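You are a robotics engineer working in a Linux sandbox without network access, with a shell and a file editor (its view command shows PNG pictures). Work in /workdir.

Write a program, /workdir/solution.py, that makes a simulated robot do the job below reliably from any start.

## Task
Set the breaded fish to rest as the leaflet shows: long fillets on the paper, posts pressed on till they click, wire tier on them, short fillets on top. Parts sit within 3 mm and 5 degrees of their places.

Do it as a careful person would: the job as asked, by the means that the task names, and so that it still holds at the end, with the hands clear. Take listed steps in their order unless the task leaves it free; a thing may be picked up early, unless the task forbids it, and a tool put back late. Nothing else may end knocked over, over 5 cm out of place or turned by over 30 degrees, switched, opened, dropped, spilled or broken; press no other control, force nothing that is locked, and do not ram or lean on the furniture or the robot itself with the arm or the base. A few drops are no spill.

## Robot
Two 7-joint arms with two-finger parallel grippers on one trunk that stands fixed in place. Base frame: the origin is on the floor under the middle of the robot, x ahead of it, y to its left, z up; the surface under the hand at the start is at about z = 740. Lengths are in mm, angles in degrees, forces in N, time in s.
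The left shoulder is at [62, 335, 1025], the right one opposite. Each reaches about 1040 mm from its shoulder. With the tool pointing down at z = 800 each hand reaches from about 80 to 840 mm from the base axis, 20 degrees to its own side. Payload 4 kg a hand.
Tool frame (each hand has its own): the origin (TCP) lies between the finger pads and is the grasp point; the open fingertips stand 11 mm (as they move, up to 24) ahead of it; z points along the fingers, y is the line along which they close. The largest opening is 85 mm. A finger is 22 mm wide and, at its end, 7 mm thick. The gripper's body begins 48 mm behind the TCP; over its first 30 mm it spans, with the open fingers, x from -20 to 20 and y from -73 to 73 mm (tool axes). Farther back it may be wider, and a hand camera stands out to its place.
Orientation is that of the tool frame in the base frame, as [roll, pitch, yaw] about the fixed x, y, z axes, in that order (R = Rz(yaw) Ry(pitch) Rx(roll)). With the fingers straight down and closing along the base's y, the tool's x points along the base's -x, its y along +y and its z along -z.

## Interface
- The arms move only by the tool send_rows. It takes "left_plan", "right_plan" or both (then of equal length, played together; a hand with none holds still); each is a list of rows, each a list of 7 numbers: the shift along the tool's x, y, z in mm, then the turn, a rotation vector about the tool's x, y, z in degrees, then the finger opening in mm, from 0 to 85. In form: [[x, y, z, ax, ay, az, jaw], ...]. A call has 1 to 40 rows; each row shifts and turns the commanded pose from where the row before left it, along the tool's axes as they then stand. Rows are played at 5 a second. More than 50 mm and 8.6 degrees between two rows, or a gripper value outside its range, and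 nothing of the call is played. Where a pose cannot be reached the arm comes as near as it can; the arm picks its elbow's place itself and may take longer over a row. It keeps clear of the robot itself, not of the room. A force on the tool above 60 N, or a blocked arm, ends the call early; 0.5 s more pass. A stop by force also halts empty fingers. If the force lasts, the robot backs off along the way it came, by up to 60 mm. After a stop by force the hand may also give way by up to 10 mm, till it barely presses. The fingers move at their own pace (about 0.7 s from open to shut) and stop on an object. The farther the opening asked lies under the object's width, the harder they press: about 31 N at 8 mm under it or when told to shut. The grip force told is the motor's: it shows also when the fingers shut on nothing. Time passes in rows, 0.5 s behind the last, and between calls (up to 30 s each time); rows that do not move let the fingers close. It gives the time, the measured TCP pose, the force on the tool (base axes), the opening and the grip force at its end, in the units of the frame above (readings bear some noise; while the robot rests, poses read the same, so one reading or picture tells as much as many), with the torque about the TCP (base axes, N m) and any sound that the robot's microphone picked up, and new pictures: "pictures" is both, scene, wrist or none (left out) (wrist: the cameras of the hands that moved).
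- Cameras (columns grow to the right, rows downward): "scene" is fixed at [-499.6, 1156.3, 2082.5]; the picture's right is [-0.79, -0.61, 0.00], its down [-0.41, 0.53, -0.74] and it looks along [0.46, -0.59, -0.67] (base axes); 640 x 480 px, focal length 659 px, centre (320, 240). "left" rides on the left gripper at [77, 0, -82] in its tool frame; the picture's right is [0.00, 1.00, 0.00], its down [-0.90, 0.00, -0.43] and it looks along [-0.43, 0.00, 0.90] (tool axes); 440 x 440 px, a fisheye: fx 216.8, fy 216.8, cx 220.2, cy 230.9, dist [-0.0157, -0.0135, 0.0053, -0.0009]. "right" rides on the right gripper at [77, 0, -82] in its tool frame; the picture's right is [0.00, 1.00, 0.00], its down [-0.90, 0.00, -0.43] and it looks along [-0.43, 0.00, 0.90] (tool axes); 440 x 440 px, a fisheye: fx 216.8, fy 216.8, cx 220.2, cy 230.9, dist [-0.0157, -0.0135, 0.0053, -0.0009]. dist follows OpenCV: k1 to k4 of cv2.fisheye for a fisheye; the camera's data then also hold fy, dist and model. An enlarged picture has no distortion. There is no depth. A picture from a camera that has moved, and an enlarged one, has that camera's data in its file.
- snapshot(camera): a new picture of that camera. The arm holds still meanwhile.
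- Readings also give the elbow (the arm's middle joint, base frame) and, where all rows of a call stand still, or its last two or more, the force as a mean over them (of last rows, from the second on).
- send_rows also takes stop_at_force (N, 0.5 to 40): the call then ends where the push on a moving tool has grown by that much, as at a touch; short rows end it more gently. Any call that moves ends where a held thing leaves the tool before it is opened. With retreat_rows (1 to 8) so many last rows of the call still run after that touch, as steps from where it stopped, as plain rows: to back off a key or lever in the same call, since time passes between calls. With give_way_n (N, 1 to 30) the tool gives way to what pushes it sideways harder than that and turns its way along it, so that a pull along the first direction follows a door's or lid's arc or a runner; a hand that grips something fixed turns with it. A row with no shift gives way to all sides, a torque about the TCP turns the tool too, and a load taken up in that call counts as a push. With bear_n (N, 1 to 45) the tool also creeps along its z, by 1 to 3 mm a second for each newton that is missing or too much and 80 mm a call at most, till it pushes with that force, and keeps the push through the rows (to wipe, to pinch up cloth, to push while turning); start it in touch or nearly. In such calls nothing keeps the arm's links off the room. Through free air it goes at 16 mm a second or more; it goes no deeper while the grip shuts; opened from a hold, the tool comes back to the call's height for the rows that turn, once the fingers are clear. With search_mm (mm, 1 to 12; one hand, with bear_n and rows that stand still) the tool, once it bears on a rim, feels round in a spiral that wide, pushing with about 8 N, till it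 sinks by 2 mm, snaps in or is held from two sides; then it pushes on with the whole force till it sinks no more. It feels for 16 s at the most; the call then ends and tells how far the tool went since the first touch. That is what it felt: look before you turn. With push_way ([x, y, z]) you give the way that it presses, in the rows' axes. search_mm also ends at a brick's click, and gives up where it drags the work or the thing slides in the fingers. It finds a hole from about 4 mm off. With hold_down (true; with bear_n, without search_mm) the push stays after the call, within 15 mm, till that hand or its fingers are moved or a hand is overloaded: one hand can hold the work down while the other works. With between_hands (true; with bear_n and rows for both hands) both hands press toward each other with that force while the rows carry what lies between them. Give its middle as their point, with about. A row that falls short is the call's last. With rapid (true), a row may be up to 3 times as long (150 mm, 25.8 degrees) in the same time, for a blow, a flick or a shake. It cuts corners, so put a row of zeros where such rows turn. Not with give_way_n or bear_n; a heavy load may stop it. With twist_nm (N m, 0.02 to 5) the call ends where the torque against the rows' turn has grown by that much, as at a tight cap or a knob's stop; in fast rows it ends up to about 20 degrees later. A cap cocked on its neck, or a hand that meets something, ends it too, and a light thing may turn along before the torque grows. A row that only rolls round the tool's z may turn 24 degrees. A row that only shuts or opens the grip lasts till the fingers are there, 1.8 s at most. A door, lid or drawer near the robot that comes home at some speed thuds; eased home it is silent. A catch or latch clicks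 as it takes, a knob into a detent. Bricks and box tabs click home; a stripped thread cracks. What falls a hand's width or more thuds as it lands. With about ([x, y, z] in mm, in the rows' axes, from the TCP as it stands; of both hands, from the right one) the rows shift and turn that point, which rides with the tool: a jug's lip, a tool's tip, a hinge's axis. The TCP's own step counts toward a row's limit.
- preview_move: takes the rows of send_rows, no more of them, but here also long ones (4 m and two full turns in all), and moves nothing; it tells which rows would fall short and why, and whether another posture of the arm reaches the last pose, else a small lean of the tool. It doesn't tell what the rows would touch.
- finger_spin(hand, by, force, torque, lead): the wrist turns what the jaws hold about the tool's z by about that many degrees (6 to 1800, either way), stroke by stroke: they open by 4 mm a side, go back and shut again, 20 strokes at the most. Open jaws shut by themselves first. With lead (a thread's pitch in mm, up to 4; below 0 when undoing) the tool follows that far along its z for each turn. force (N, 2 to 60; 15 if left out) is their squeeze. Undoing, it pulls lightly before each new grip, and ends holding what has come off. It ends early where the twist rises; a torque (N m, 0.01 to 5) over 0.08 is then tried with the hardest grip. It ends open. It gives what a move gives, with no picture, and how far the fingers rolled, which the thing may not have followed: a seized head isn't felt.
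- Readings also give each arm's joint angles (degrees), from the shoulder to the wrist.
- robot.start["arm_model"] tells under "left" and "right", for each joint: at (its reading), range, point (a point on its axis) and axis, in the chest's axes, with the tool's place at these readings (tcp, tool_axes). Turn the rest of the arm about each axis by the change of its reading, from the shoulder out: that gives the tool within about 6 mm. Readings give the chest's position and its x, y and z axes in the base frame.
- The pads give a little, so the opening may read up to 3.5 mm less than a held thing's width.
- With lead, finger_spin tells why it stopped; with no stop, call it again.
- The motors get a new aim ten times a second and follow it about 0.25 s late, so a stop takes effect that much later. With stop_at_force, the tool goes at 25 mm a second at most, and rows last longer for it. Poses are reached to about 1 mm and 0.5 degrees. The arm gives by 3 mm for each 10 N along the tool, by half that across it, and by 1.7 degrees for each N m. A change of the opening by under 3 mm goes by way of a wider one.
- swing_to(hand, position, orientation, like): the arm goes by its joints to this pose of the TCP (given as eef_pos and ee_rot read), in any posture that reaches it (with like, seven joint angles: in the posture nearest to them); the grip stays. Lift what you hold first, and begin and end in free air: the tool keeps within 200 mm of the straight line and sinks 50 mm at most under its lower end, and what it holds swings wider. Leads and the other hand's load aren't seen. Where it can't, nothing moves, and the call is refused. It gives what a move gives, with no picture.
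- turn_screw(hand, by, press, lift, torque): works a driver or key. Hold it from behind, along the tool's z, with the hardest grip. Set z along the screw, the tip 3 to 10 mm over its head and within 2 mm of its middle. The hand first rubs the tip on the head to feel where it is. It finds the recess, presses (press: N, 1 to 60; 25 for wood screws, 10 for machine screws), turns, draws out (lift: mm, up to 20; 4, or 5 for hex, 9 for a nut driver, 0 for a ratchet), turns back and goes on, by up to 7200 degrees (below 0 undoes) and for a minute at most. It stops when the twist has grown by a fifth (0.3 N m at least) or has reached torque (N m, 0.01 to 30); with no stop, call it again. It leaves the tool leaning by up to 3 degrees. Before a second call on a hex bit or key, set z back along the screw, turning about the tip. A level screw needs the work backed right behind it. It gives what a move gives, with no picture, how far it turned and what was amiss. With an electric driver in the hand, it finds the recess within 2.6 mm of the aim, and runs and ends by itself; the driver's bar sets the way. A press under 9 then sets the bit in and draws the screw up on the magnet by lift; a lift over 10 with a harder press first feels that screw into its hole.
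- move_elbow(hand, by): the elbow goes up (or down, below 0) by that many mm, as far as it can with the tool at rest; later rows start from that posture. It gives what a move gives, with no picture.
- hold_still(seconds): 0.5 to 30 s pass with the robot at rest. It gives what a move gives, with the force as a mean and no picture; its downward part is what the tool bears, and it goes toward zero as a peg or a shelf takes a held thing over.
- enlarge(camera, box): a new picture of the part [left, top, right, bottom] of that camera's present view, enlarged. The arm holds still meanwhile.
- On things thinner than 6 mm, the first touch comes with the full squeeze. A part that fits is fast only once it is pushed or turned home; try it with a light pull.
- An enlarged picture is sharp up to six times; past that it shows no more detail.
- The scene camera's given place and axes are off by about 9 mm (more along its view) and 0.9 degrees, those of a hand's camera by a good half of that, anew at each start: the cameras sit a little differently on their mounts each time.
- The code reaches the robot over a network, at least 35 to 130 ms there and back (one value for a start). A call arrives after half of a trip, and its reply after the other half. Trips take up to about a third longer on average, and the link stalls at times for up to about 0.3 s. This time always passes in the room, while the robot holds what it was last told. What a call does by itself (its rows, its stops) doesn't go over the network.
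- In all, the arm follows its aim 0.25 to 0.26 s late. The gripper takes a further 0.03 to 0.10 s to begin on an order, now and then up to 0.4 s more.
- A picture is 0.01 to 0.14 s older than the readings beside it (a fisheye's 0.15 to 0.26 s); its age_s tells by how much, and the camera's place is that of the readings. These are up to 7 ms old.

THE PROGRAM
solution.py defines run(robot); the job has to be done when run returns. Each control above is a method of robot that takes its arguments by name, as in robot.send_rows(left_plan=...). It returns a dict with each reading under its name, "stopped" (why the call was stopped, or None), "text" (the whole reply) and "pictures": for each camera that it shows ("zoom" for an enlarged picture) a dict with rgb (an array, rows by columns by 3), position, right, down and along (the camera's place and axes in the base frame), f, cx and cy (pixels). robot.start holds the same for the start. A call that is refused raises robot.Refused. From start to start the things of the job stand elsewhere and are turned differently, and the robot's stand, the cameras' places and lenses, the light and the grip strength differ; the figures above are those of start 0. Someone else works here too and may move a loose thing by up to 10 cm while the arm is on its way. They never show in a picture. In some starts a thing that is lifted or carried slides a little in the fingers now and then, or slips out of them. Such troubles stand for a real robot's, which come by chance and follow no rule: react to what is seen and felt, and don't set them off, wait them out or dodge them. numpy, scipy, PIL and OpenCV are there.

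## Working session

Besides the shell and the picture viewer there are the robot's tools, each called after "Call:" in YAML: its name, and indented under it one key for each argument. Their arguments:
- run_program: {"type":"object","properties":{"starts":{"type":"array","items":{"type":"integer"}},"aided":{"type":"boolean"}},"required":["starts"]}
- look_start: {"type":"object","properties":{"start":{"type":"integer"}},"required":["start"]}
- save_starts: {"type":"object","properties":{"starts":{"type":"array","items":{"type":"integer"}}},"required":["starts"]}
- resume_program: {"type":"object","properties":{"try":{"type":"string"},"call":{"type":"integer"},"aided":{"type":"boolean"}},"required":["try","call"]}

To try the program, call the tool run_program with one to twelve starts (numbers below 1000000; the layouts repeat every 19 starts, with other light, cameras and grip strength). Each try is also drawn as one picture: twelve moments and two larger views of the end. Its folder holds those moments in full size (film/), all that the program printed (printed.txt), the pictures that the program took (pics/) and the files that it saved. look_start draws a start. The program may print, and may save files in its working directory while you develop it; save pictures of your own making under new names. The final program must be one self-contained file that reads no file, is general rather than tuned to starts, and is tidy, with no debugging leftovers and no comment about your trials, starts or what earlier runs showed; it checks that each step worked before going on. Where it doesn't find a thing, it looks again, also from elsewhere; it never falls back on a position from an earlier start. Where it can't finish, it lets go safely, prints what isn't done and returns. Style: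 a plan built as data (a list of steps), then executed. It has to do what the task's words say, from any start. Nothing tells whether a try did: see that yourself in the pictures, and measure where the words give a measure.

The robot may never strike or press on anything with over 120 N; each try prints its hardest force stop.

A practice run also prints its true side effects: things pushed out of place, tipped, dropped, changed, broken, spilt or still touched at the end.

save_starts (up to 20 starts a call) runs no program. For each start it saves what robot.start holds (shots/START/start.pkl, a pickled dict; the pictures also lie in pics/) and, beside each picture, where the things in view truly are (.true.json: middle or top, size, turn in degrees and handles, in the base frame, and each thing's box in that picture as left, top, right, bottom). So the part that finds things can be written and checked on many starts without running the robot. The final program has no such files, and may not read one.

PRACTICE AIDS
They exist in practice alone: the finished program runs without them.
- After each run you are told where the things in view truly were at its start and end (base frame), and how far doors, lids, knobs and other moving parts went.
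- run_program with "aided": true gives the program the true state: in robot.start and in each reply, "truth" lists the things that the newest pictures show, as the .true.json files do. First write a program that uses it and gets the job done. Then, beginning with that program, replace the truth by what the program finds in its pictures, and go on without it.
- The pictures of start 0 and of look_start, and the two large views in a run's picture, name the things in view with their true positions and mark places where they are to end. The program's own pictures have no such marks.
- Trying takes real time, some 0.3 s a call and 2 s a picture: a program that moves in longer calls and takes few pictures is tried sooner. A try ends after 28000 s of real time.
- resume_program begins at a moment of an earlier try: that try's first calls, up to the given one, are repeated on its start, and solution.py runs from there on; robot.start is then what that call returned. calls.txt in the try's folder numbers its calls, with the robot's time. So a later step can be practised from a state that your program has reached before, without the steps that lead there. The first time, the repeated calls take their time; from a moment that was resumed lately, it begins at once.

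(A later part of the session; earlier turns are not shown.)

View /workdir/my/scenes0.png

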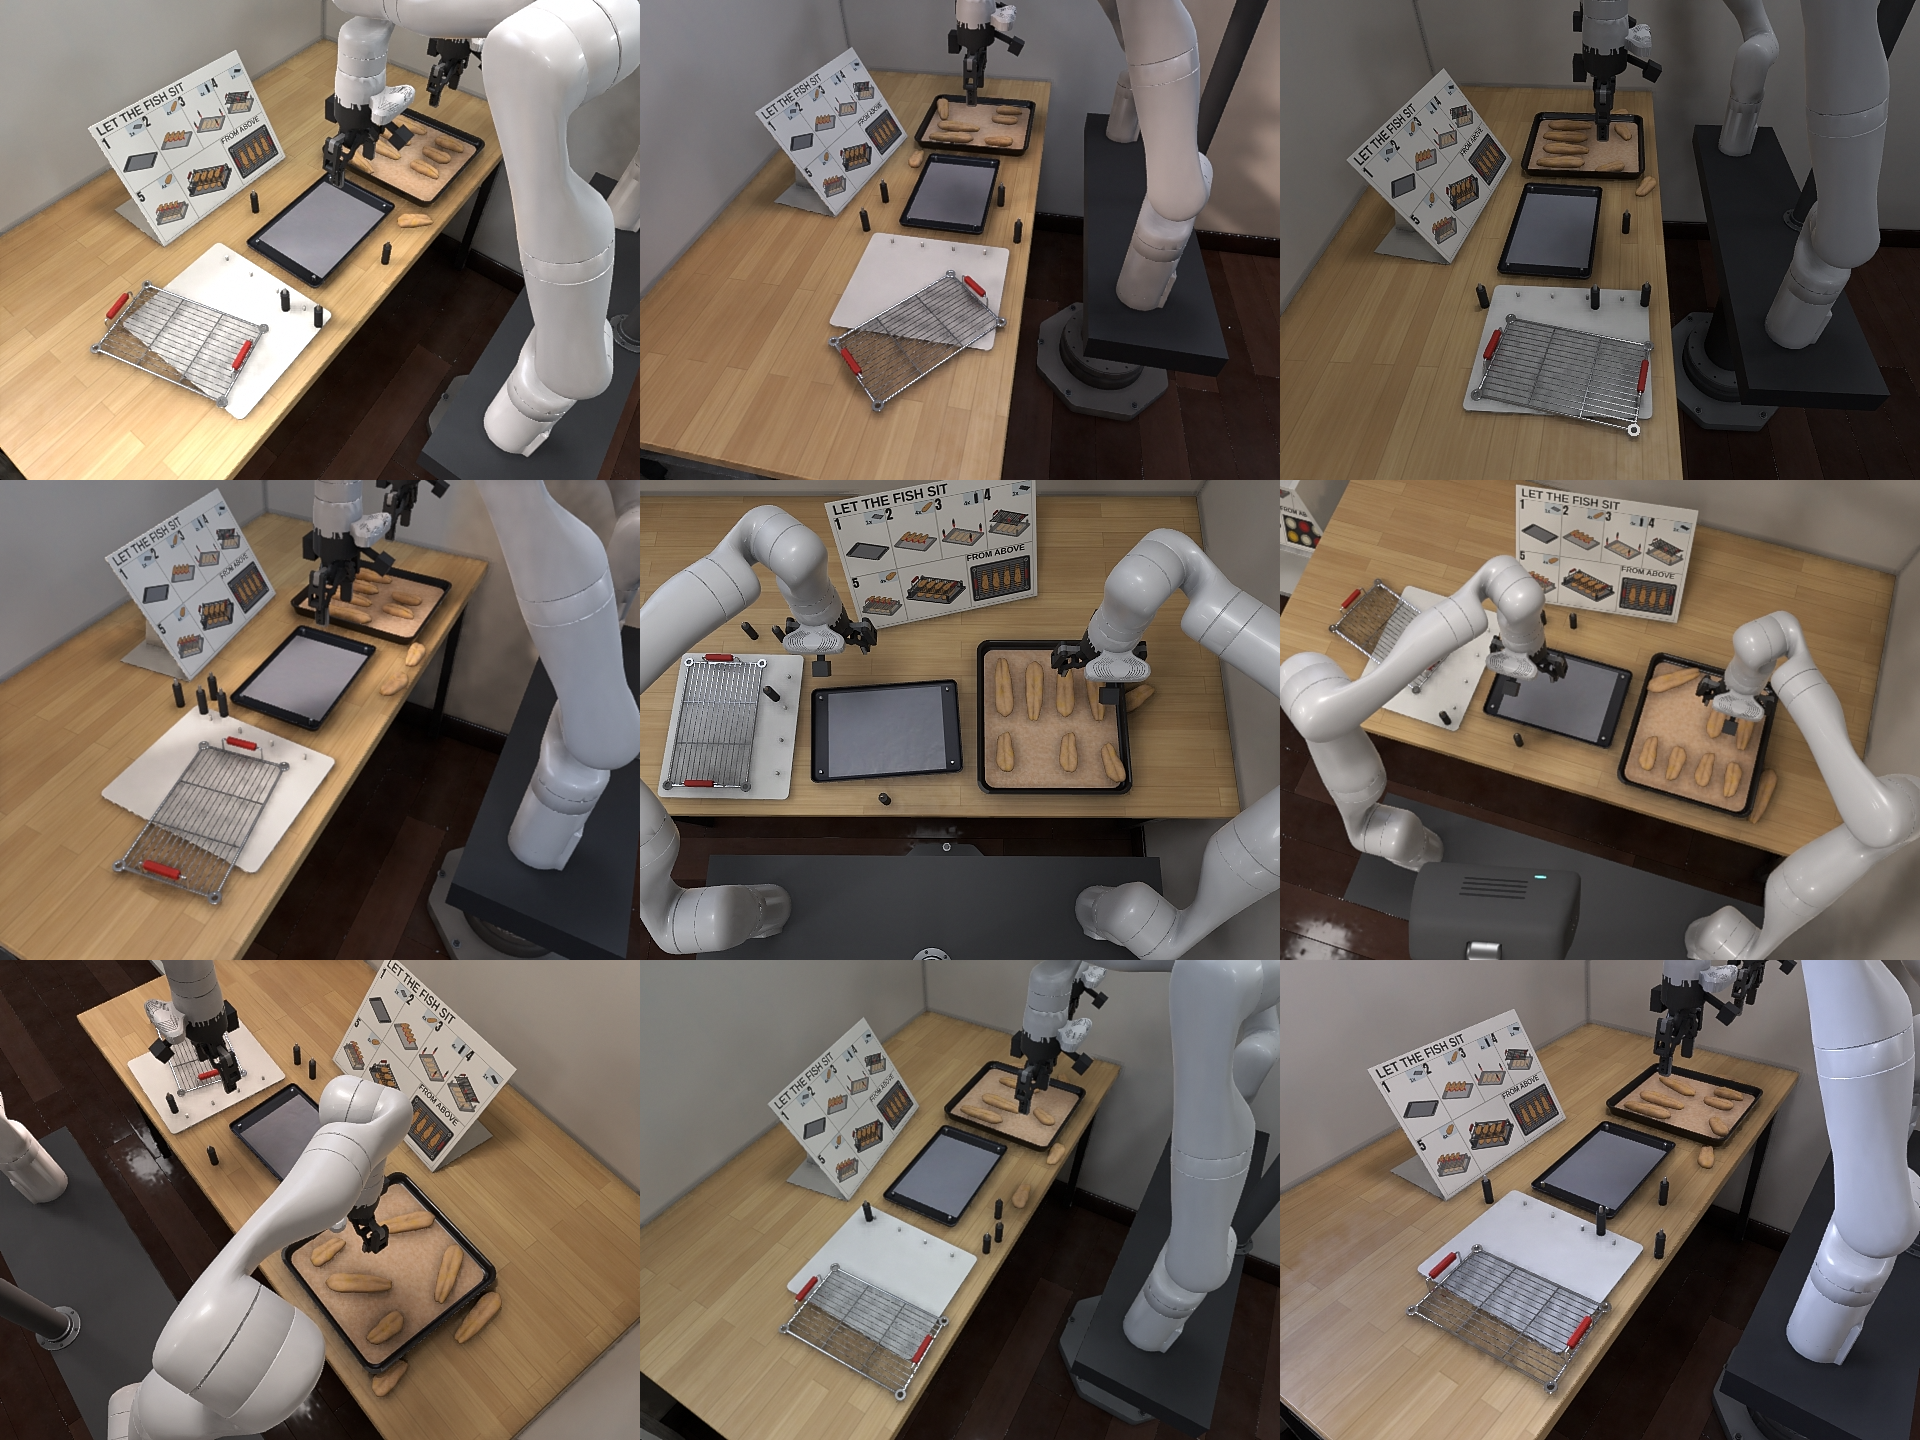

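View /workdir/my/scenes1.png

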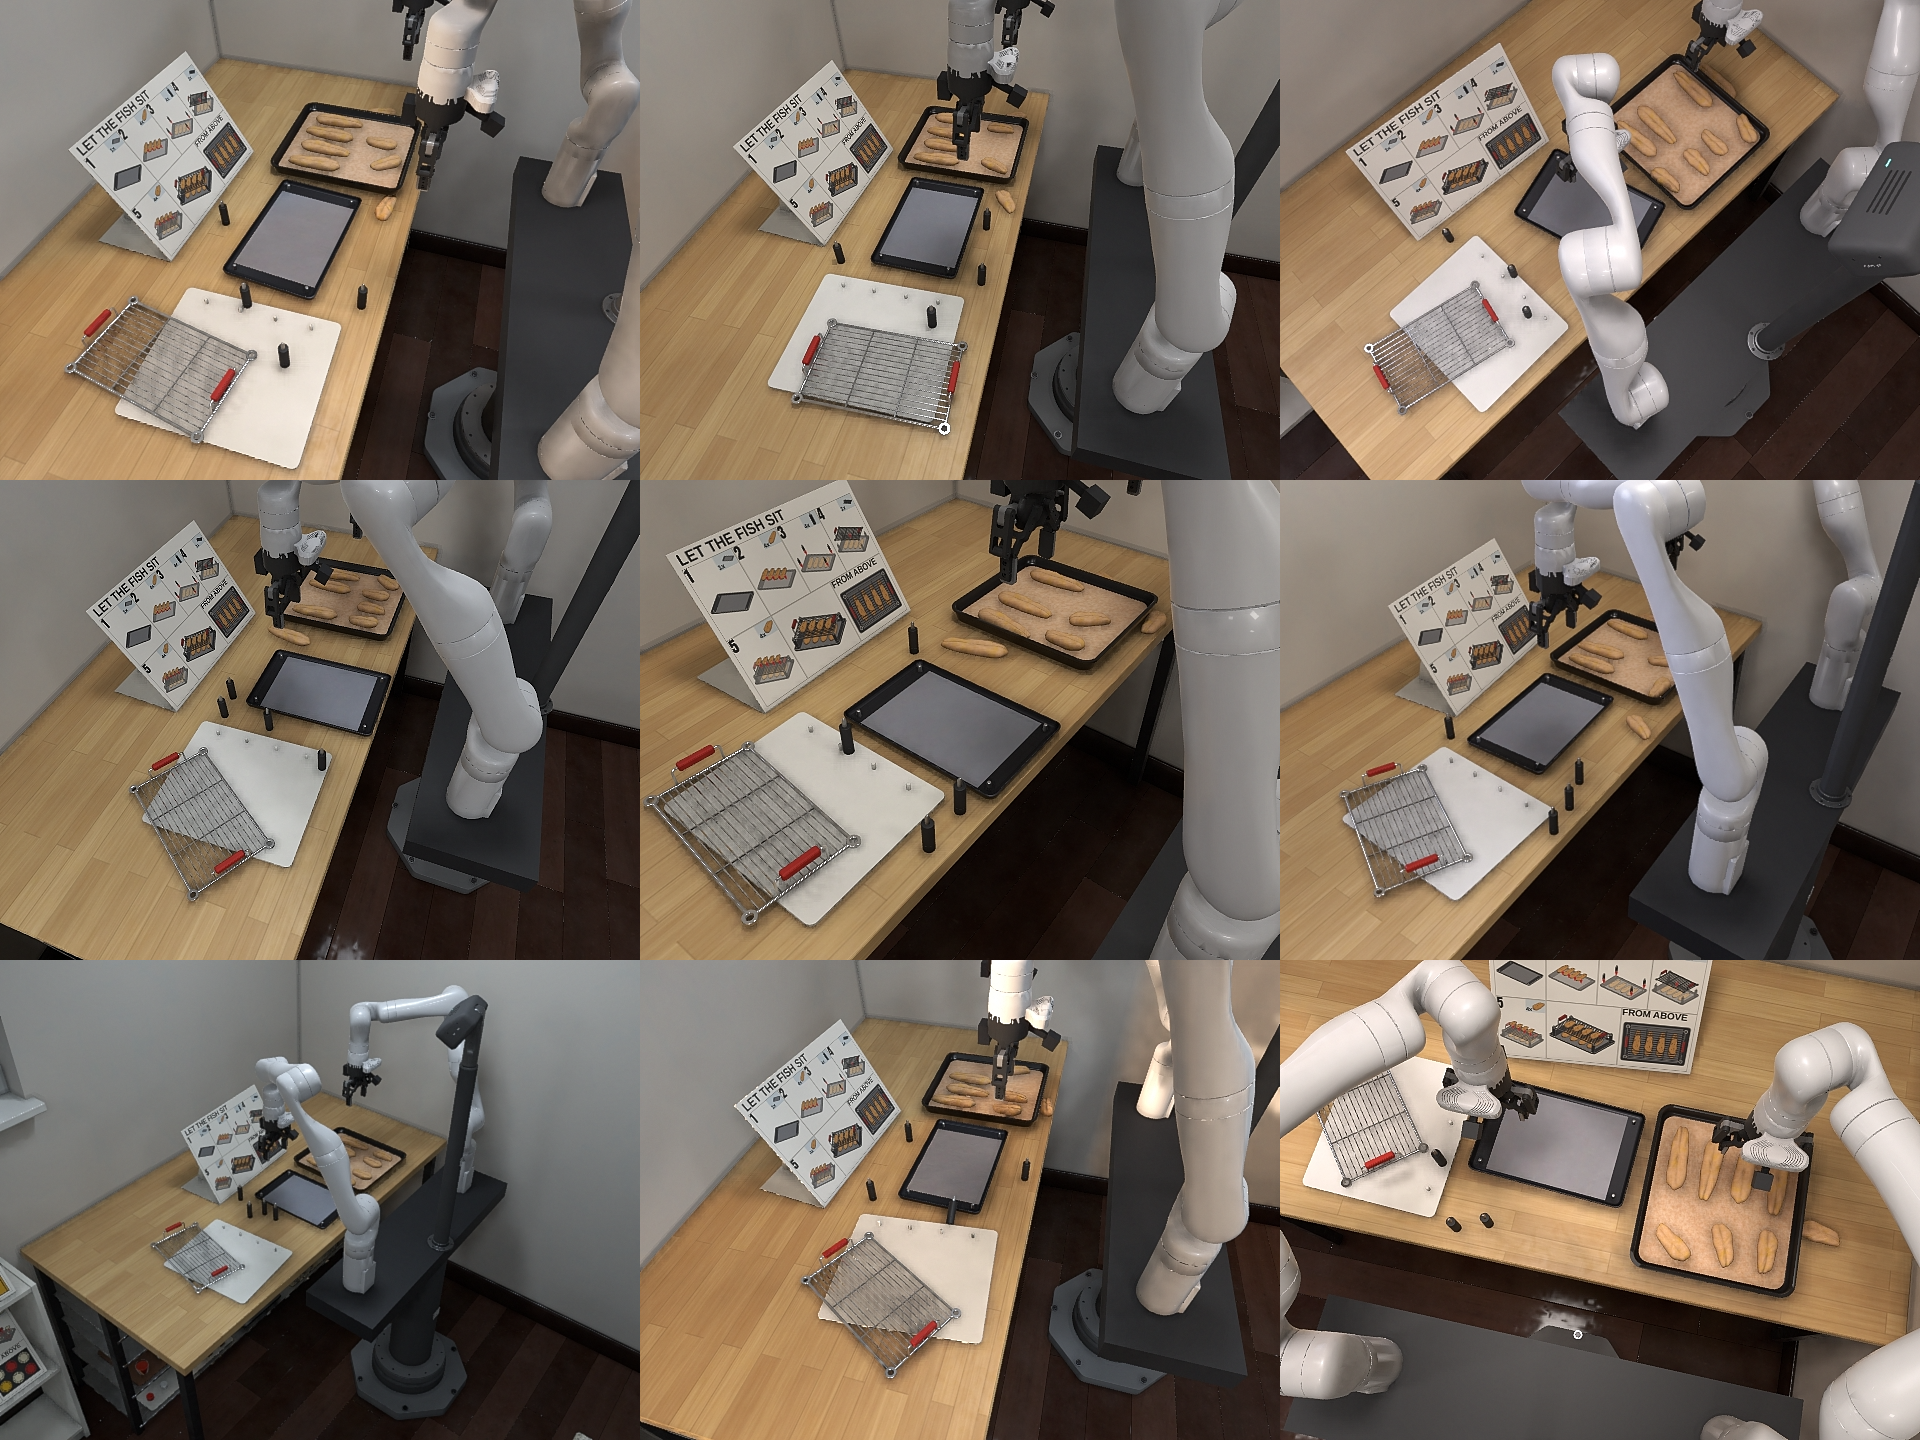

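```bash
cd /workdir; grep -E "^---|pan|tier|leaflet|tray|board" /tmp/all.txt | cut -c1-150; echo; grep post /tmp/all.txt | awk '{print $3,$4,$5}' | tr '\n' ' '; echo; grep fillet /tmp/all.txt | grep 750.0 | awk '{print $1,$4,$5,$10}' | tr '\n' ';'
```

```text
--- 0 [541.1, 50.1, 1085.4] [-180.0, 0.0, -180.0] [525.8, -369.6, 1049.4] [-180.0, 0.1, -179.9] [-0.0, 0.1, 1024.8] [1.0, 0.0004, 0.0] [-499.6 1156.3 
   black dredging tray [460.0, -300.0, 756.0] [315.0, 340.0, 32.0] -90.0 0 [740.0, 772.0] 
   lined resting pan [465.0, 55.0, 750.0] [325.0, 212.0, 20.0] -90.0 0 [740.0, 759.0] 
   resting stand leaflet [805.0, 139.0, 873.0] [420.0, 193.0, 265.0] -80.0 0 [740.0, 1005.0] 
   upper wire tier [440.0, 467.0, 769.0] [301.0, 187.0, 43.0] 79.0 0 [748.0, 791.0] 
--- 1 [486.3, 242.6, 1057.1] [180.0, 0.0, -180.0] [517.7, -165.8, 988.3] [-180.0, 0.0, 180.0] [-0.0, -0.1, 1024.8] [1.0, 0.0004, 0.0] [ 130.2  808.  1
   black dredging tray [610.0, -200.0, 756.0] [315.0, 340.0, 32.0] -90.0 0 [740.0, 772.0] 
   lined resting pan [615.0, 155.0, 750.0] [325.0, 212.0, 20.0] -90.0 0 [740.0, 759.0] 
   upper wire tier [646.0, 574.0, 769.0] [301.0, 187.0, 43.0] 16.0 0 [748.0, 791.0] 
   white drying board [607.0, 483.0, 750.0] [280.0, 330.0, 20.0] -89.0 0 [740.0, 760.0] 
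--- 2 [449.7, 95.8, 1050.5] [180.0, 0.0, 180.0] [540.1, -391.9, 977.6] [180.0, 0.0, -179.9] [0.0, 0.1, 1024.9] [1.0, 0.0004, 0.0] [ 287.9  992.9 1466.
   black dredging tray [510.0, -300.0, 756.0] [315.0, 340.0, 32.0] -90.0 0 [740.0, 772.0] 
   lined resting pan [515.0, 55.0, 750.0] [325.0, 212.0, 20.0] -90.0 0 [740.0, 759.0] 
   upper wire tier [486.0, 516.0, 769.0] [301.0, 187.0, 43.0] 49.0 0 [748.0, 791.0] 
   white drying board [505.0, 390.0, 750.0] [280.0, 330.0, 20.0] -90.0 0 [740.0, 760.0] 
--- 3 [444.7, 117.0, 1072.1] [180.0, 0.0, -179.9] [479.5, -256.1, 1021.6] [180.0, 0.0, 180.0] [0.1, -0.1, 1024.9] [1.0, 0.0004, 0.0] [ 411.1  850.5 14
   black dredging tray [510.0, -300.0, 756.0] [315.0, 340.0, 32.0] -90.0 0 [740.0, 772.0] 
   lined resting pan [563.0, 61.0, 750.0] [325.0, 212.0, 20.0] -92.0 0 [740.0, 759.0] 
   upper wire tier [496.0, 446.0, 769.0] [301.0, 187.0, 43.0] -10.0 0 [748.0, 791.0] 
   white drying board [505.0, 390.0, 750.0] [280.0, 330.0, 20.0] -90.0 0 [740.0, 760.0] 
--- 4 [495.8, 222.5, 1007.8] [-180.0, 0.0, -180.0] [524.4, -141.3, 1005.5] [179.9, 0.0, -179.9] [-0.0, -0.0, 1024.7] [1.0, 0.0004, 0.0] [ 140.3  954.8
   black dredging tray [610.0, -250.0, 756.0] [315.0, 340.0, 32.0] -90.0 0 [740.0, 772.0] 
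   lined resting pan [610.0, 115.0, 750.0] [325.0, 212.0, 20.0] -89.0 0 [740.0, 759.0] 
   upper wire tier [571.0, 537.0, 769.0] [301.0, 187.0, 43.0] -81.0 0 [748.0, 791.0] 
   white drying board [601.0, 457.0, 750.0] [280.0, 330.0, 20.0] -91.0 0 [740.0, 760.0] 
--- 5 [517.8, 164.5, 989.3] [-180.0, 0.0, 180.0] [467.0, -278.4, 1011.5] [-180.0, 0.0, -180.0] [0.1, 0.1, 1024.9] [1.0, 0.0004, 0.0] [ 125.7  -67.4 18
   black dredging tray [460.0, -250.0, 756.0] [315.0, 340.0, 32.0] -90.0 0 [740.0, 772.0] 
   lined resting pan [428.0, 110.0, 750.0] [325.0, 212.0, 20.0] -86.0 0 [740.0, 759.0] 
   resting stand leaflet [806.0, -7.0, 873.0] [420.0, 193.0, 265.0] -77.0 0 [740.0, 1005.0] 
   upper wire tier [444.0, 482.0, 769.0] [301.0, 187.0, 43.0] -1.0 0 [748.0, 791.0] 
--- 6 [429.4, 164.6, 1073.7] [180.0, 0.0, -180.0] [493.2, -228.6, 1013.6] [180.0, 0.1, -180.0] [-0.1, 0.1, 1024.7] [1.0, 0.0, 0.0] [ -15.5 -103.  2265
   black dredging tray [510.0, -200.0, 756.0] [315.0, 340.0, 32.0] -90.0 0 [740.0, 772.0] 
   lined resting pan [515.0, 155.0, 750.0] [325.0, 212.0, 20.0] -90.0 0 [740.0, 759.0] 
   upper wire tier [544.0, 594.0, 769.0] [301.0, 187.0, 43.0] -110.0 0 [748.0, 791.0] 
--- 7 [449.3, 98.4, 1077.2] [-180.0, 0.0, -180.0] [476.0, -262.3, 1004.0] [180.0, 0.0, 180.0] [0.1, 0.0, 1024.9] [1.0, 0.0, 0.0] [ 217.8 -515.6 1782.2
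   black dredging tray [560.0, -300.0, 756.0] [315.0, 340.0, 32.0] -90.0 0 [740.0, 772.0] 
   lined resting pan [599.0, 59.0, 750.0] [325.0, 212.0, 20.0] -86.0 0 [740.0, 759.0] 
   upper wire tier [558.0, 489.0, 769.0] [301.0, 187.0, 43.0] -104.0 0 [748.0, 791.0] 
--- 8 [432.8, 155.0, 1072.9] [180.0, 0.0, 180.0] [507.8, -193.6, 1026.5] [-180.0, 0.0, 180.0] [-0.1, 0.2, 1024.7] [1.0, 0.0, 0.0] [ 174.   882.8 1630.
   black dredging tray [610.0, -200.0, 756.0] [315.0, 340.0, 32.0] -90.0 0 [740.0, 772.0] 
   lined resting pan [642.0, 151.0, 750.0] [325.0, 212.0, 20.0] -88.0 0 [740.0, 759.0] 
   upper wire tier [562.0, 615.0, 769.0] [301.0, 187.0, 43.0] -178.0 0 [748.0, 791.0] 
--- 9 [442.6, 124.2, 1047.6] [-179.9, 0.0, 180.0] [459.0, -291.3, 1027.2] [180.0, 0.1, -180.0] [-0.0, 0.1, 1024.8] [1.0, 0.0004, 0.0] [ 108.7  910.6 1
   black dredging tray [560.0, -250.0, 756.0] [315.0, 340.0, 32.0] -90.0 0 [740.0, 772.0] 
   lined resting pan [591.0, 115.0, 750.0] [325.0, 212.0, 20.0] -89.0 0 [740.0, 759.0] 
   upper wire tier [513.0, 558.0, 769.0] [301.0, 187.0, 43.0] -177.0 0 [748.0, 791.0] 
--- 10 [373.8, 43.0, 1035.0] [180.0, 0.0, -180.0] [490.6, -453.5, 1002.3] [-180.0, 0.0, -179.9] [0.1, -0.1, 1024.9] [1.0, 0.0004, 0.0] [ 338.1  712.4 
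   black dredging tray [610.0, -350.0, 756.0] [315.0, 340.0, 32.0] -90.0 0 [740.0, 772.0] 
   lined resting pan [635.0, 0.0, 750.0] [325.0, 212.0, 20.0] -93.0 0 [740.0, 759.0] 
   upper wire tier [759.0, 379.0, 769.0] [301.0, 187.0, 43.0] 172.0 0 [748.0, 791.0] 
--- 11 [451.7, 86.2, 1075.9] [-180.0, 0.0, 180.0] [449.9, -358.4, 1059.8] [-180.0, 0.1, -179.9] [-0.1, -0.0, 1024.7] [1.0, 0.0004, 0.0] [ 302.7  753.6
   black dredging tray [560.0, -350.0, 756.0] [315.0, 340.0, 32.0] -90.0 0 [740.0, 772.0] 
   lined resting pan [565.0, 5.0, 750.0] [325.0, 212.0, 20.0] -90.0 0 [740.0, 759.0] 
   upper wire tier [538.0, 418.0, 769.0] [301.0, 187.0, 43.0] -177.0 0 [748.0, 791.0] 
   white drying board [586.0, 353.0, 750.0] [280.0, 330.0, 20.0] -88.0 0 [740.0, 760.0] 
--- 12 [450.9, 91.1, 1073.2] [-180.0, 0.0, -179.9] [464.0, -283.2, 1059.9] [180.0, 0.0, 180.0] [0.1, 0.1, 1024.7] [1.0, 0.0004, 0.0] [  31.4  474.8 22
   black dredging tray [460.0, -250.0, 756.0] [315.0, 340.0, 32.0] -90.0 0 [740.0, 772.0] 
   lined resting pan [468.0, 71.0, 750.0] [325.0, 212.0, 20.0] -163.0 0 [740.0, 759.0] 
   resting stand leaflet [787.0, 218.0, 873.0] [420.0, 193.0, 265.0] -93.0 0 [740.0, 1005.0] 
   upper wire tier [463.0, 557.0, 769.0] [301.0, 187.0, 43.0] 79.0 0 [748.0, 791.0] 
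--- 13 [512.2, 181.0, 1015.5] [-180.0, 0.0, -179.9] [441.7, -128.6, 1058.2] [179.9, 0.1, 180.0] [0.0, -0.0, 1024.7] [1.0, 0.0004, 0.0] [ 180.9  888.5 
   black dredging tray [510.0, -250.0, 756.0] [315.0, 340.0, 32.0] -90.0 0 [740.0, 772.0] 
   lined resting pan [458.0, 140.0, 750.0] [325.0, 212.0, 20.0] -180.0 0 [740.0, 759.0] 
   upper wire tier [577.0, 554.0, 769.0] [301.0, 187.0, 43.0] 146.0 0 [748.0, 791.0] 
   white drying board [526.0, 459.0, 750.0] [280.0, 330.0, 20.0] -89.0 0 [740.0, 760.0] 
--- 14 [449.6, 95.9, 1072.8] [180.0, 0.0, -180.0] [459.7, -290.5, 1067.2] [180.0, 0.0, 180.0] [-0.0, -0.0, 1024.9] [1.0, 0.0004, 0.0] [  64.8  744.9 1
   black dredging tray [610.0, -300.0, 756.0] [315.0, 340.0, 32.0] -90.0 0 [740.0, 772.0] 
   lined resting pan [563.0, 126.0, 750.0] [325.0, 212.0, 20.0] -180.0 0 [740.0, 759.0] 
   upper wire tier [660.0, 478.0, 769.0] [301.0, 187.0, 43.0] 174.0 0 [748.0, 791.0] 
--- 15 [501.3, 210.2, 1052.7] [-180.0, 0.0, -179.9] [497.4, -218.8, 1008.6] [180.0, 0.0, -179.9] [-0.0, 0.0, 1024.6] [1.0, 0.0004, 0.0] [-180.1 1101. 
   black dredging tray [560.0, -200.0, 756.0] [315.0, 340.0, 32.0] -90.0 0 [740.0, 772.0] 
   lined resting pan [594.0, 155.0, 750.0] [325.0, 212.0, 20.0] -88.0 0 [740.0, 759.0] 
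   upper wire tier [621.0, 577.0, 769.0] [301.0, 187.0, 43.0] 153.0 0 [748.0, 791.0] 
   white drying board [567.0, 504.0, 750.0] [280.0, 330.0, 20.0] -93.0 0 [740.0, 760.0] 
--- 16 [506.5, 197.1, 986.0] [-180.0, 0.0, 180.0] [429.2, -165.4, 1061.0] [180.0, 0.0, -180.0] [0.1, 0.2, 1024.7] [1.0, 0.0, 0.0] [-751.3 1597.  2253.
   black dredging tray [467.0, -200.0, 756.0] [315.0, 340.0, 32.0] -91.0 0 [740.0, 772.0] 
   lined resting pan [457.0, 100.0, 750.0] [325.0, 212.0, 20.0] -179.0 0 [740.0, 759.0] 
   resting stand leaflet [794.0, 114.0, 873.0] [420.0, 193.0, 265.0] -86.0 0 [740.0, 1005.0] 
   upper wire tier [543.0, 565.0, 769.0] [301.0, 187.0, 43.0] -12.0 0 [748.0, 791.0] 
--- 17 [444.1, 119.5, 1054.1] [180.0, 0.0, 180.0] [547.9, -352.2, 990.5] [180.0, 0.1, -179.9] [0.0, -0.1, 1024.6] [1.0, 0.0004, 0.0] [ 322.   904.6 15
   black dredging tray [560.0, -300.0, 756.0] [315.0, 340.0, 32.0] -90.0 0 [740.0, 772.0] 
   lined resting pan [566.0, 53.0, 750.0] [325.0, 212.0, 20.0] -92.0 0 [740.0, 759.0] 
   upper wire tier [613.0, 484.0, 769.0] [301.0, 187.0, 43.0] -30.0 0 [748.0, 791.0] 
   white drying board [564.0, 405.0, 750.0] [280.0, 330.0, 20.0] -85.0 0 [740.0, 760.0] 
--- 18 [511.9, 182.5, 987.5] [180.0, 0.0, -180.0] [525.8, -246.9, 989.5] [-180.0, 0.0, -180.0] [-0.0, 0.1, 1024.9] [1.0, 0.0, 0.0] [ 142.4  -66.9 1917
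   black dredging tray [510.0, -250.0, 756.0] [315.0, 340.0, 32.0] -90.0 0 [740.0, 772.0] 
   lined resting pan [560.0, 101.0, 750.0] [325.0, 212.0, 20.0] -93.0 0 [740.0, 759.0] 
   upper wire tier [543.0, 519.0, 769.0] [301.0, 187.0, 43.0] 39.0 0 [748.0, 791.0] 
   white drying board [519.0, 440.0, 750.0] [280.0, 330.0, 20.0] -92.0 0 [740.0, 760.0] 

[264.0, 334.0, 776.0] [282.0, -51.0, 776.0] [333.0, 161.0, 776.0] [611.0, 199.0, 776.0] [440.0, 153.0, 776.0] [454.0, 379.0, 784.0] [531.0, 391.0, 784.0] [780.0, 216.0, 776.0] [327.0, 214.0, 776.0] [384.0, 84.0, 776.0] [684.0, 121.0, 776.0] [695.0, 238.0, 776.0] [348.0, 286.0, 784.0] [388.0, 60.0, 776.0] [451.0, 298.0, 784.0] [682.0, 301.0, 776.0] [693.0, 318.0, 784.0] [735.0, 331.0, 784.0] [748.0, 277.0, 776.0] [798.0, 330.0, 776.0] [275.0, 103.0, 776.0] [502.0, 358.0, 784.0] [647.0, 358.0, 776.0] [655.0, 426.0, 776.0] [365.0, 388.0, 784.0] [366.0, 205.0, 776.0] [689.0, 254.0, 776.0] [702.0, 176.0, 776.0] [403.0, 334.0, 784.0] [405.0, 150.0, 776.0] [745.0, 284.0, 776.0] [748.0, 221.0, 776.0] [426.0, 279.0, 776.0] [436.0, 322.0, 776.0] [459.0, 216.0, 776.0] [725.0, 387.0, 784.0] [360.0, 303.0, 776.0] [424.0, 159.0, 776.0] [482.0, 316.0, 784.0] [742.0, 355.0, 776.0] [446.0, 142.0, 776.0] [545.0, 313.0, 784.0] [662.0, 214.0, 784.0] [809.0, 9.0, 776.0] [401.0, 153.0, 776.0] [427.0, -22.0, 776.0] [476.0, 292.0, 784.0] [741.0, 173.0, 776.0] [296.0, 252.0, 776.0] [376.0, 360.0, 784.0] [473.0, 319.0, 784.0] [652.0, 371.0, 776.0] [376.0, 358.0, 784.0] [535.0, 288.0, 776.0] [655.0, 287.0, 776.0] [663.0, 225.0, 776.0] [426.0, 348.0, 776.0] [432.0, 268.0, 776.0] [651.0, 284.0, 784.0] [760.0, -4.0, 776.0] [368.0, 417.0, 776.0] [380.0, 346.0, 776.0] [407.0, 273.0, 776.0] [739.0, 319.0, 776.0] [469.0, 251.0, 776.0] [521.0, 253.0, 776.0]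 [551.0, 298.0, 776.0] [646.0, 244.0, 776.0] [383.0, 60.0, 776.0] [529.0, 227.0, 762.0] [722.0, -13.0, 776.0] [735.0, 223.0, 776.0] [342.0, 257.0, 776.0] [363.0, 197.0, 776.0] [465.0, 321.0, 784.0] [633.0, 314.0, 784.0] 
long [549.0, -483.0, 77.0;short [298.0, -116.0, -64.0;short [451.0, 3.0, 135.0;long [455.0, -487.0, 75.0;short [656.0, -82.0, -177.0;short [334.0, -113.0, -27.0;short [421.0, -498.0, -60.0;short [421.0, -70.0, 5.0;short [422.0, 56.0, -12.0;short [508.0, -445.0, -144.0;long [408.0, -379.0, 83.0;long [641.0, -495.0, 99.0;short [402.0, -64.0, -10.0;short [420.0, -474.0, -83.0;long [682.0, -396.0, 116.0;short [419.0, -60.0, 3.0;short [437.0, 127.0, -171.0;short [531.0, -396.0, -145.0;long [489.0, -449.0, 86.0;short [410.0, -45.0, -159.0;short [462.0, -149.0, 172.0;short [565.0, -548.0, -79.0;short [394.0, -128.0, 36.0;short [443.0, -547.0, 127.0;long [501.0, -431.0, -93.0;long [615.0, -36.0, -100.0;long [667.0, -83.0, -68.0;short [418.0, -387.0, 4.0;short [587.0, -489.0, -123.0;long [592.0, -399.0, 91.0;short [392.0, 44.0, 62.0;short [449.0, -392.0, 127.0;long [679.0, -480.0, -93.0;short [369.0, -259.0, -170.0;short [484.0, -453.0, 173.0;
```

Call:
look_start:
  start: 5

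```text
time: 0.0
left_eef_pos: [517.8, 164.5, 989.3]
left_ee_rot: [-180.0, 0.0, 180.0]
left_ft_force: [0.3, -0.3, 0.0]
left_wrist_torque: [-0.01, -0.01, 0.0]
left_grip_width: 85.3
left_finger_force: 0.1
left_joint angles: [-5.1, 32.8, -41.9, 81.0, 22.1, 74.5, 141.8]
left_elbow: [283.0, 357.0, 1379.0]
right_eef_pos: [467.0, -278.4, 1011.5]
right_ee_rot: [-180.0, 0.0, -180.0]
right_ft_force: [-0.1, 0.2, -0.3]
right_wrist_torque: [0.0, 0.03, 0.03]
right_grip_width: 85.1
right_finger_force: 0.1
right_joint angles: [-40.2, 39.9, -83.5, 92.8, 39.9, 83.7, 133.4]
right_elbow: [255.7, -508.2, 1353.4]
chest position: [0.1, 0.1, 1024.9]
chest axes: [[1.0, 0.0004, 0.0], [-0.0004, 1.0, 0.0], [0.0, 0.0, 1.0]]
pictures: runs/002_start5/pics/000_scene.png, runs/002_start5/pics/000_right.png, runs/002_start5/pics/000_left.png
```

View /workdir/runs/002_start5/pics/000_scene.png

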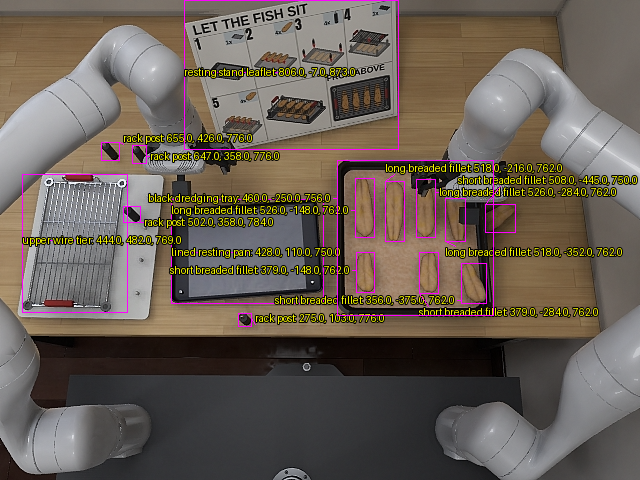

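```bash
cd /workdir; ls -R runs pics; python3 -c "
from PIL import Image
im=Image.open('shots/5/pics/000_scene.png').crop((170,0,420,160)).resize((1500,960),Image.LANCZOS);im.save('my/a.png')"
```

```text
pics:

runs:
002_start5

runs/002_start5:
pics

runs/002_start5/pics:
000_left.json
000_left.png
000_right.json
000_right.png
000_scene.json
000_scene.png
```

```bash
cd /workdir; cat > solution.py <<'EOF'
def run(robot):
    for box in ([180,0,405,155],[185,25,295,105],[290,0,400,80],[205,80,315,160],[300,65,407,145],[20,160,160,320],[160,185,335,315],[20,165,127,245],[165,195,272,275]):
        r=robot.enlarge(camera="scene",box=box)
        z=r["pictures"]["zoom"]
        print(box,{k:(v if k!='rgb' else v.shape) for k,v in z.items()})
    print(r["text"])
    print(r.get("truth"))
EOF
```

```text
(no output)
```

Call:
run_program:
  starts: [5]
  aided: true

```text
start 5: the program ran to its end; ended at 1 s after 9 calls; force stops 0; side effects: none; picture: runs/003_start5/film.png
truly, at the start (base frame, mm): lined resting pan middle [428.0, 110.0, 750.0], turned -86.0 degrees; upper wire tier middle [444.0, 482.0, 769.0], turned -1.0 degrees; long breaded fillet middle [526.0, -148.0, 762.0], turned -87.0 degrees; long breaded fillet middle [518.0, -216.0, 762.0], turned 88.0 degrees; long breaded fillet middle [526.0, -284.0, 762.0], turned -92.0 degrees; long breaded fillet middle [518.0, -352.0, 762.0], turned 93.0 degrees; short breaded fillet middle [379.0, -148.0, 762.0], turned -87.0 degrees; short breaded fillet middle [356.0, -375.0, 762.0], turned -72.0 degrees; short breaded fillet middle [379.0, -284.0, 762.0], turned -92.0 degrees; short breaded fillet middle [508.0, -445.0, 750.0], turned -144.0 degrees; rack post middle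 [275.0, 103.0, 776.0], turned 50.0 degrees; rack post middle [655.0, 426.0, 776.0], turned -26.0 degrees; rack post middle [647.0, 358.0, 776.0], turned 93.0 degrees; rack post middle [502.0, 358.0, 784.0], turned -49.0 degrees; black dredging tray middle [460.0, -250.0, 756.0], turned -90.0 degrees; resting stand leaflet middle [806.0, -7.0, 873.0], turned -77.0 degrees
truly, at the end (base frame, mm): lined resting pan middle [428.0, 110.0, 750.0], turned -86.0 degrees; upper wire tier middle [444.0, 482.0, 769.0], turned -1.0 degrees; long breaded fillet middle [526.0, -148.0, 762.0], turned -87.0 degrees; long breaded fillet middle [518.0, -216.0, 762.0], turned 88.0 degrees; long breaded fillet middle [526.0, -284.0, 762.0], turned -92.0 degrees; long breaded fillet middle [518.0, -352.0, 762.0], turned 93.0 degrees; short breaded fillet middle [379.0, -148.0, 762.0], turned -87.0 degrees; short breaded fillet middle [356.0, -375.0, 762.0], turned -72.0 degrees; short breaded fillet middle [379.0, -284.0, 762.0], turned -92.0 degrees; short breaded fillet middle [508.0, -445.0, 750.0], turned -144.0 degrees; rack post middle [275.0, 103.0, 776.0], turned 50.0 degrees; rack post middle [655.0, 426.0, 776.0], turned -26.0 degrees; rack post middle [647.0, 358.0, 776.0], turned 93.0 degrees; rack post middle [502.0, 358.0, 784.0], turned -49.0 degrees; black dredging tray middle [460.0, -250.0, 756.0], turned -90.0 degrees; resting stand leaflet middle [806.0, -7.0, 873.0], turned -77.0 degrees
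-9.554e-01]), 'f': 3185.6, 'cx': 927.1, 'cy': 269.9, 'age_s': 0.047, 'rgb': (480, 640, 3)}
5.98 times; it has an f, cx and cy of its own
[{'name': 'lined resting pan', 'centre': [428.0, 110.0, 750.0], 'size': [325.0, 212.0, 20.0], 'yaw': -86.0, 'tilt': 0, 'foot_top_z': [740.0, 759.0]}, {'name': 'upper wire tier', 'centre': [444.0, 482.0, 769.0], 'size': [301.0, 187.0, 43.0], 'yaw': -1.0, 'tilt': 0, 'foot_top_z': [748.0, 791.0]}, {'name': 'long breaded fillet', 'centre': [526.0, -148.0, 762.0], 'size': [41.0, 140.0, 21.0], 'yaw': -87.0, 'tilt': 0, 'foot_top_z': [752.0, 773.0]}, {'name': 'long breaded fillet', 'centre': [518.0, -216.0, 762.0], 'size': [41.0, 140.0, 21.0], 'yaw': 88.0, 'tilt': 0, 'foot_top_z': [752.0, 773.0]}, {'name': 'long breaded fillet', 'centre': [526.0, -284.0, 762.0], 'size': [41.0, 140.0, 21.0], 'yaw': -92.0, 'tilt': 0, 'foot_top_z': [752.0, 773.0]}, {'name': 'long breaded fillet', 'centre': [518.0, -352.0, 762.0], 'size': [41.0, 140.0, 21.0], 'yaw': 93.0, 'tilt': 0, 'foot_top_z': [752.0, 773.0]}, {'name': 'short breaded fillet', 'centre': [379.0, -148.0, 762.0], 'size': [40.0, 88.0, 20.0], 'yaw': -87.0, 'tilt': 0, 'foot_top_z': [752.0, 772.0]}, {'name': 'short breaded fillet', 'centre': [356.0, -375.0, 762.0], 'size': [40.0, 88.0, 20.0], 'yaw': -72.0, 'tilt': 0, 'foot_top_z': [752.0, 772.0]}, {'name': 'short breaded fillet', 'centre': [379.0, -284.0, 762.0], 'size': [40.0, 88.0, 20.0], 'yaw': -92.0, 'tilt': 0, 'foot_top_z': [752.0, 772.0]}, {'name': 'short breaded fillet', 'centre': [508.0, -445.0, 750.0], 'size': [40.0, 88.0, 20.0], 'yaw': -144.0, 'tilt': 0, 'foot_top_z': [740.0, 760.0]}, {'name': 'rack post', 'centre': [275.0, 103.0, 776.0], 'size': [19.0, 19.0, 72.0], 'yaw': 50.0, 'tilt': 0, 'foot_top_z': [740.0, 812.0]}, {'name': 'rack post', 'centre':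 [655.0, 426.0, 776.0], 'size': [19.0, 19.0, 72.0], 'yaw': -26.0, 'tilt': 0, 'foot_top_z': [740.0, 812.0]}, {'name': 'rack post', 'centre': [647.0, 358.0, 776.0], 'size': [19.0, 19.0, 72.0], 'yaw': 93.0, 'tilt': 0, 'foot_top_z': [740.0, 812.0]}, {'name': 'rack post', 'centre': [502.0, 358.0, 784.0], 'size': [19.0, 19.0, 72.0], 'yaw': -49.0, 'tilt': 0, 'foot_top_z': [748.0, 820.0]}, {'name': 'black dredging tray', 'centre': [460.0, -250.0, 756.0], 'size': [315.0, 340.0, 32.0], 'yaw': -90.0, 'tilt': 0, 'foot_top_z': [740.0, 772.0]}, {'name': 'resting stand leaflet', 'centre': [806.0, -7.0, 873.0], 'size': [420.0, 193.0, 265.0], 'yaw': -77.0, 'tilt': 0, 'foot_top_z': [740.0, 1005.0]}]
```

```bash
cd /workdir; ls runs/003_start5 runs/003_start5/*/; cat runs/003_start5/printed.txt | cut -c1-400 | head -12; python3 -c "
from PIL import Image
import glob
f=sorted(glob.glob('runs/003_start5/pics/*zoom*.png'))
print(f,[Image.open(x).size for x in f])
W=Image.new('RGB',(1280,960))
for i,x in enumerate(f[1:5]): W.paste(Image.open(x),(640*(i%2),480*(i//2)))
W.save('my/a.png')
for i,x in enumerate(f[5:9]): W.paste(Image.open(x),(640*(i%2),480*(i//2)))
W.save('my/b.png')
"
```

```text
runs/003_start5:
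calls.txt
film
film.png
pics
printed.txt
solution.py

runs/003_start5/film/:
00_0s.png
01_0s.png
02_0s.png
03_0s.png
04_0s.png
05_0s.png
06_1s.png
07_1s.png
08_1s.png
09_1s.png
10_1s.png
11_1s.png

runs/003_start5/pics/:
000_left.json
000_left.png
000_right.json
000_right.png
000_scene.json
000_scene.png
001_zoom.json
001_zoom.png
002_zoom.json
002_zoom.png
003_zoom.json
003_zoom.png
004_zoom.json
004_zoom.png
005_zoom.json
005_zoom.png
006_zoom.json
006_zoom.png
007_zoom.json
007_zoom.png
008_zoom.json
008_zoom.png
009_zoom.json
009_zoom.png
[180, 0, 405, 155] {'position': array([ 125.7,  -67.4, 1879.3]), 'right': array([ 0.0019, -1.    ,  0.    ]), 'down': array([-0.9554, -0.0019, -0.2952]), 'along': array([ 2.952e-01,  6.000e-04, -9.554e-01]), 'f': 1514.9, 'cx': 398.2, 'cy': 682.7, 'age_s': 0.054, 'rgb': (480, 640, 3)}
[185, 25, 295, 105] {'position': array([ 125.7,  -67.4, 1879.3]), 'right': array([ 0.0019, -1.    ,  0.    ]), 'down': array([-0.9554, -0.0019, -0.2952]), 'along': array([ 2.952e-01,  6.000e-04, -9.554e-01]), 'f': 3098.7, 'cx': 785.5, 'cy': 1258.2, 'age_s': 0.03, 'rgb': (480, 640, 3)}
[290, 0, 400, 80] {'position': array([ 125.7,  -67.4, 1879.3]), 'right': array([ 0.0019, -1.    ,  0.    ]), 'down': array([-0.9554, -0.0019, -0.2952]), 'along': array([ 2.952e-01,  6.000e-04, -9.554e-01]), 'f': 3098.7, 'cx': 174.5, 'cy': 1396.4, 'age_s': 0.033, 'rgb': (480, 640, 3)}
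[205, 80, 315, 160] {'position': array([ 125.7,  -67.4, 1879.3]), 'right': array([ 0.0019, -1.    ,  0.    ]), 'down': array([-0.9554, -0.0019, -0.2952]), 'along': array([ 2.952e-01,  6.000e-04, -9.554e-01]), 'f': 3098.7, 'cx': 669.1, 'cy': 938.2, 'age_s': 0.022, 'rgb': (480, 640, 3)}
[300, 65, 407, 145] {'position': array([ 125.7,  -67.4, 1879.3]), 'right': array([ 0.0019, -1.    ,  0.    ]), 'down': array([-0.9554, -0.0019, -0.2952]), 'along': array([ 2.952e-01,  6.000e-04, -9.554e-01]), 'f': 3185.6, 'cx': 119.6, 'cy': 1047.5, 'age_s': 0.045, 'rgb': (480, 640, 3)}
[20, 160, 160, 320] {'position': array([ 125.7,  -67.4, 1879.3]), 'right': array([ 0.0019, -1.    ,  0.    ]), 'down': array([-0.9554, -0.0019, -0.2952]), 'along': array([ 2.952e-01,  6.000e-04, -9.554e-01]), 'f': 1597.8, 'cx': 960.0, 'cy': 240.0, 'age_s': 0.035, 'rgb': (480, 640, 3)}
[160, 185, 335, 315] {'position': array([ 125.7,  -67.4, 1879.3]), 'right': array([ 0.0019, -1.    ,  0.    ]), 'down': array([-0.9554, -0.0019, -0.2952]), 'along': array([ 2.952e-01,  6.000e-04, -9.554e-01]), 'f': 1947.8, 'cx': 585.1, 'cy': 203.4, 'age_s': 0.025, 'rgb': (480, 640, 3)}
[20, 165, 127, 245] {'position': array([ 125.7,  -67.4, 1879.3]), 'right': array([ 0.0019, -1.    ,  0.    ]), 'down': array([-0.9554, -0.0019, -0.2952]), 'along': array([ 2.952e-01,  6.000e-04, -9.554e-01]), 'f': 3185.6, 'cx': 1794.4, 'cy': 449.3, 'age_s': 0.024, 'rgb': (480, 640, 3)}
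[165, 195, 272, 275] {'position': array([ 125.7,  -67.4, 1879.3]), 'right': array([ 0.0019, -1.    ,  0.    ]), 'down': array([-0.9554, -0.0019, -0.2952]), 'along': array([ 2.952e-01,  6.000e-04, -9.554e-01]), 'f': 3185.6, 'cx': 927.1, 'cy': 269.9, 'age_s': 0.047, 'rgb': (480, 640, 3)}
5.98 times; it has an f, cx and cy of its own
[{'name': 'lined resting pan', 'centre': [428.0, 110.0, 750.0], 'size': [325.0, 212.0, 20.0], 'yaw': -86.0, 'tilt': 0, 'foot_top_z': [740.0, 759.0]}, {'name': 'upper wire tier', 'centre': [444.0, 482.0, 769.0], 'size': [301.0, 187.0, 43.0], 'yaw': -1.0, 'tilt': 0, 'foot_top_z': [748.0, 791.0]}, {'name': 'long breaded fillet', 'centre': [526.0, -148.0, 762.0], 'size': [41.0, 140.0, 21.0], 'yaw': -8
['runs/003_start5/pics/001_zoom.png', 'runs/003_start5/pics/002_zoom.png', 'runs/003_start5/pics/003_zoom.png', 'runs/003_start5/pics/004_zoom.png', 'runs/003_start5/pics/005_zoom.png', 'runs/003_start5/pics/006_zoom.png', 'runs/003_start5/pics/007_zoom.png', 'runs/003_start5/pics/008_zoom.png', 'runs/003_start5/pics/009_zoom.png'] [(640, 480), (640, 480), (640, 480), (640, 480), (640, 480), (640, 480), (640, 480), (640, 480), (640, 480)]
```

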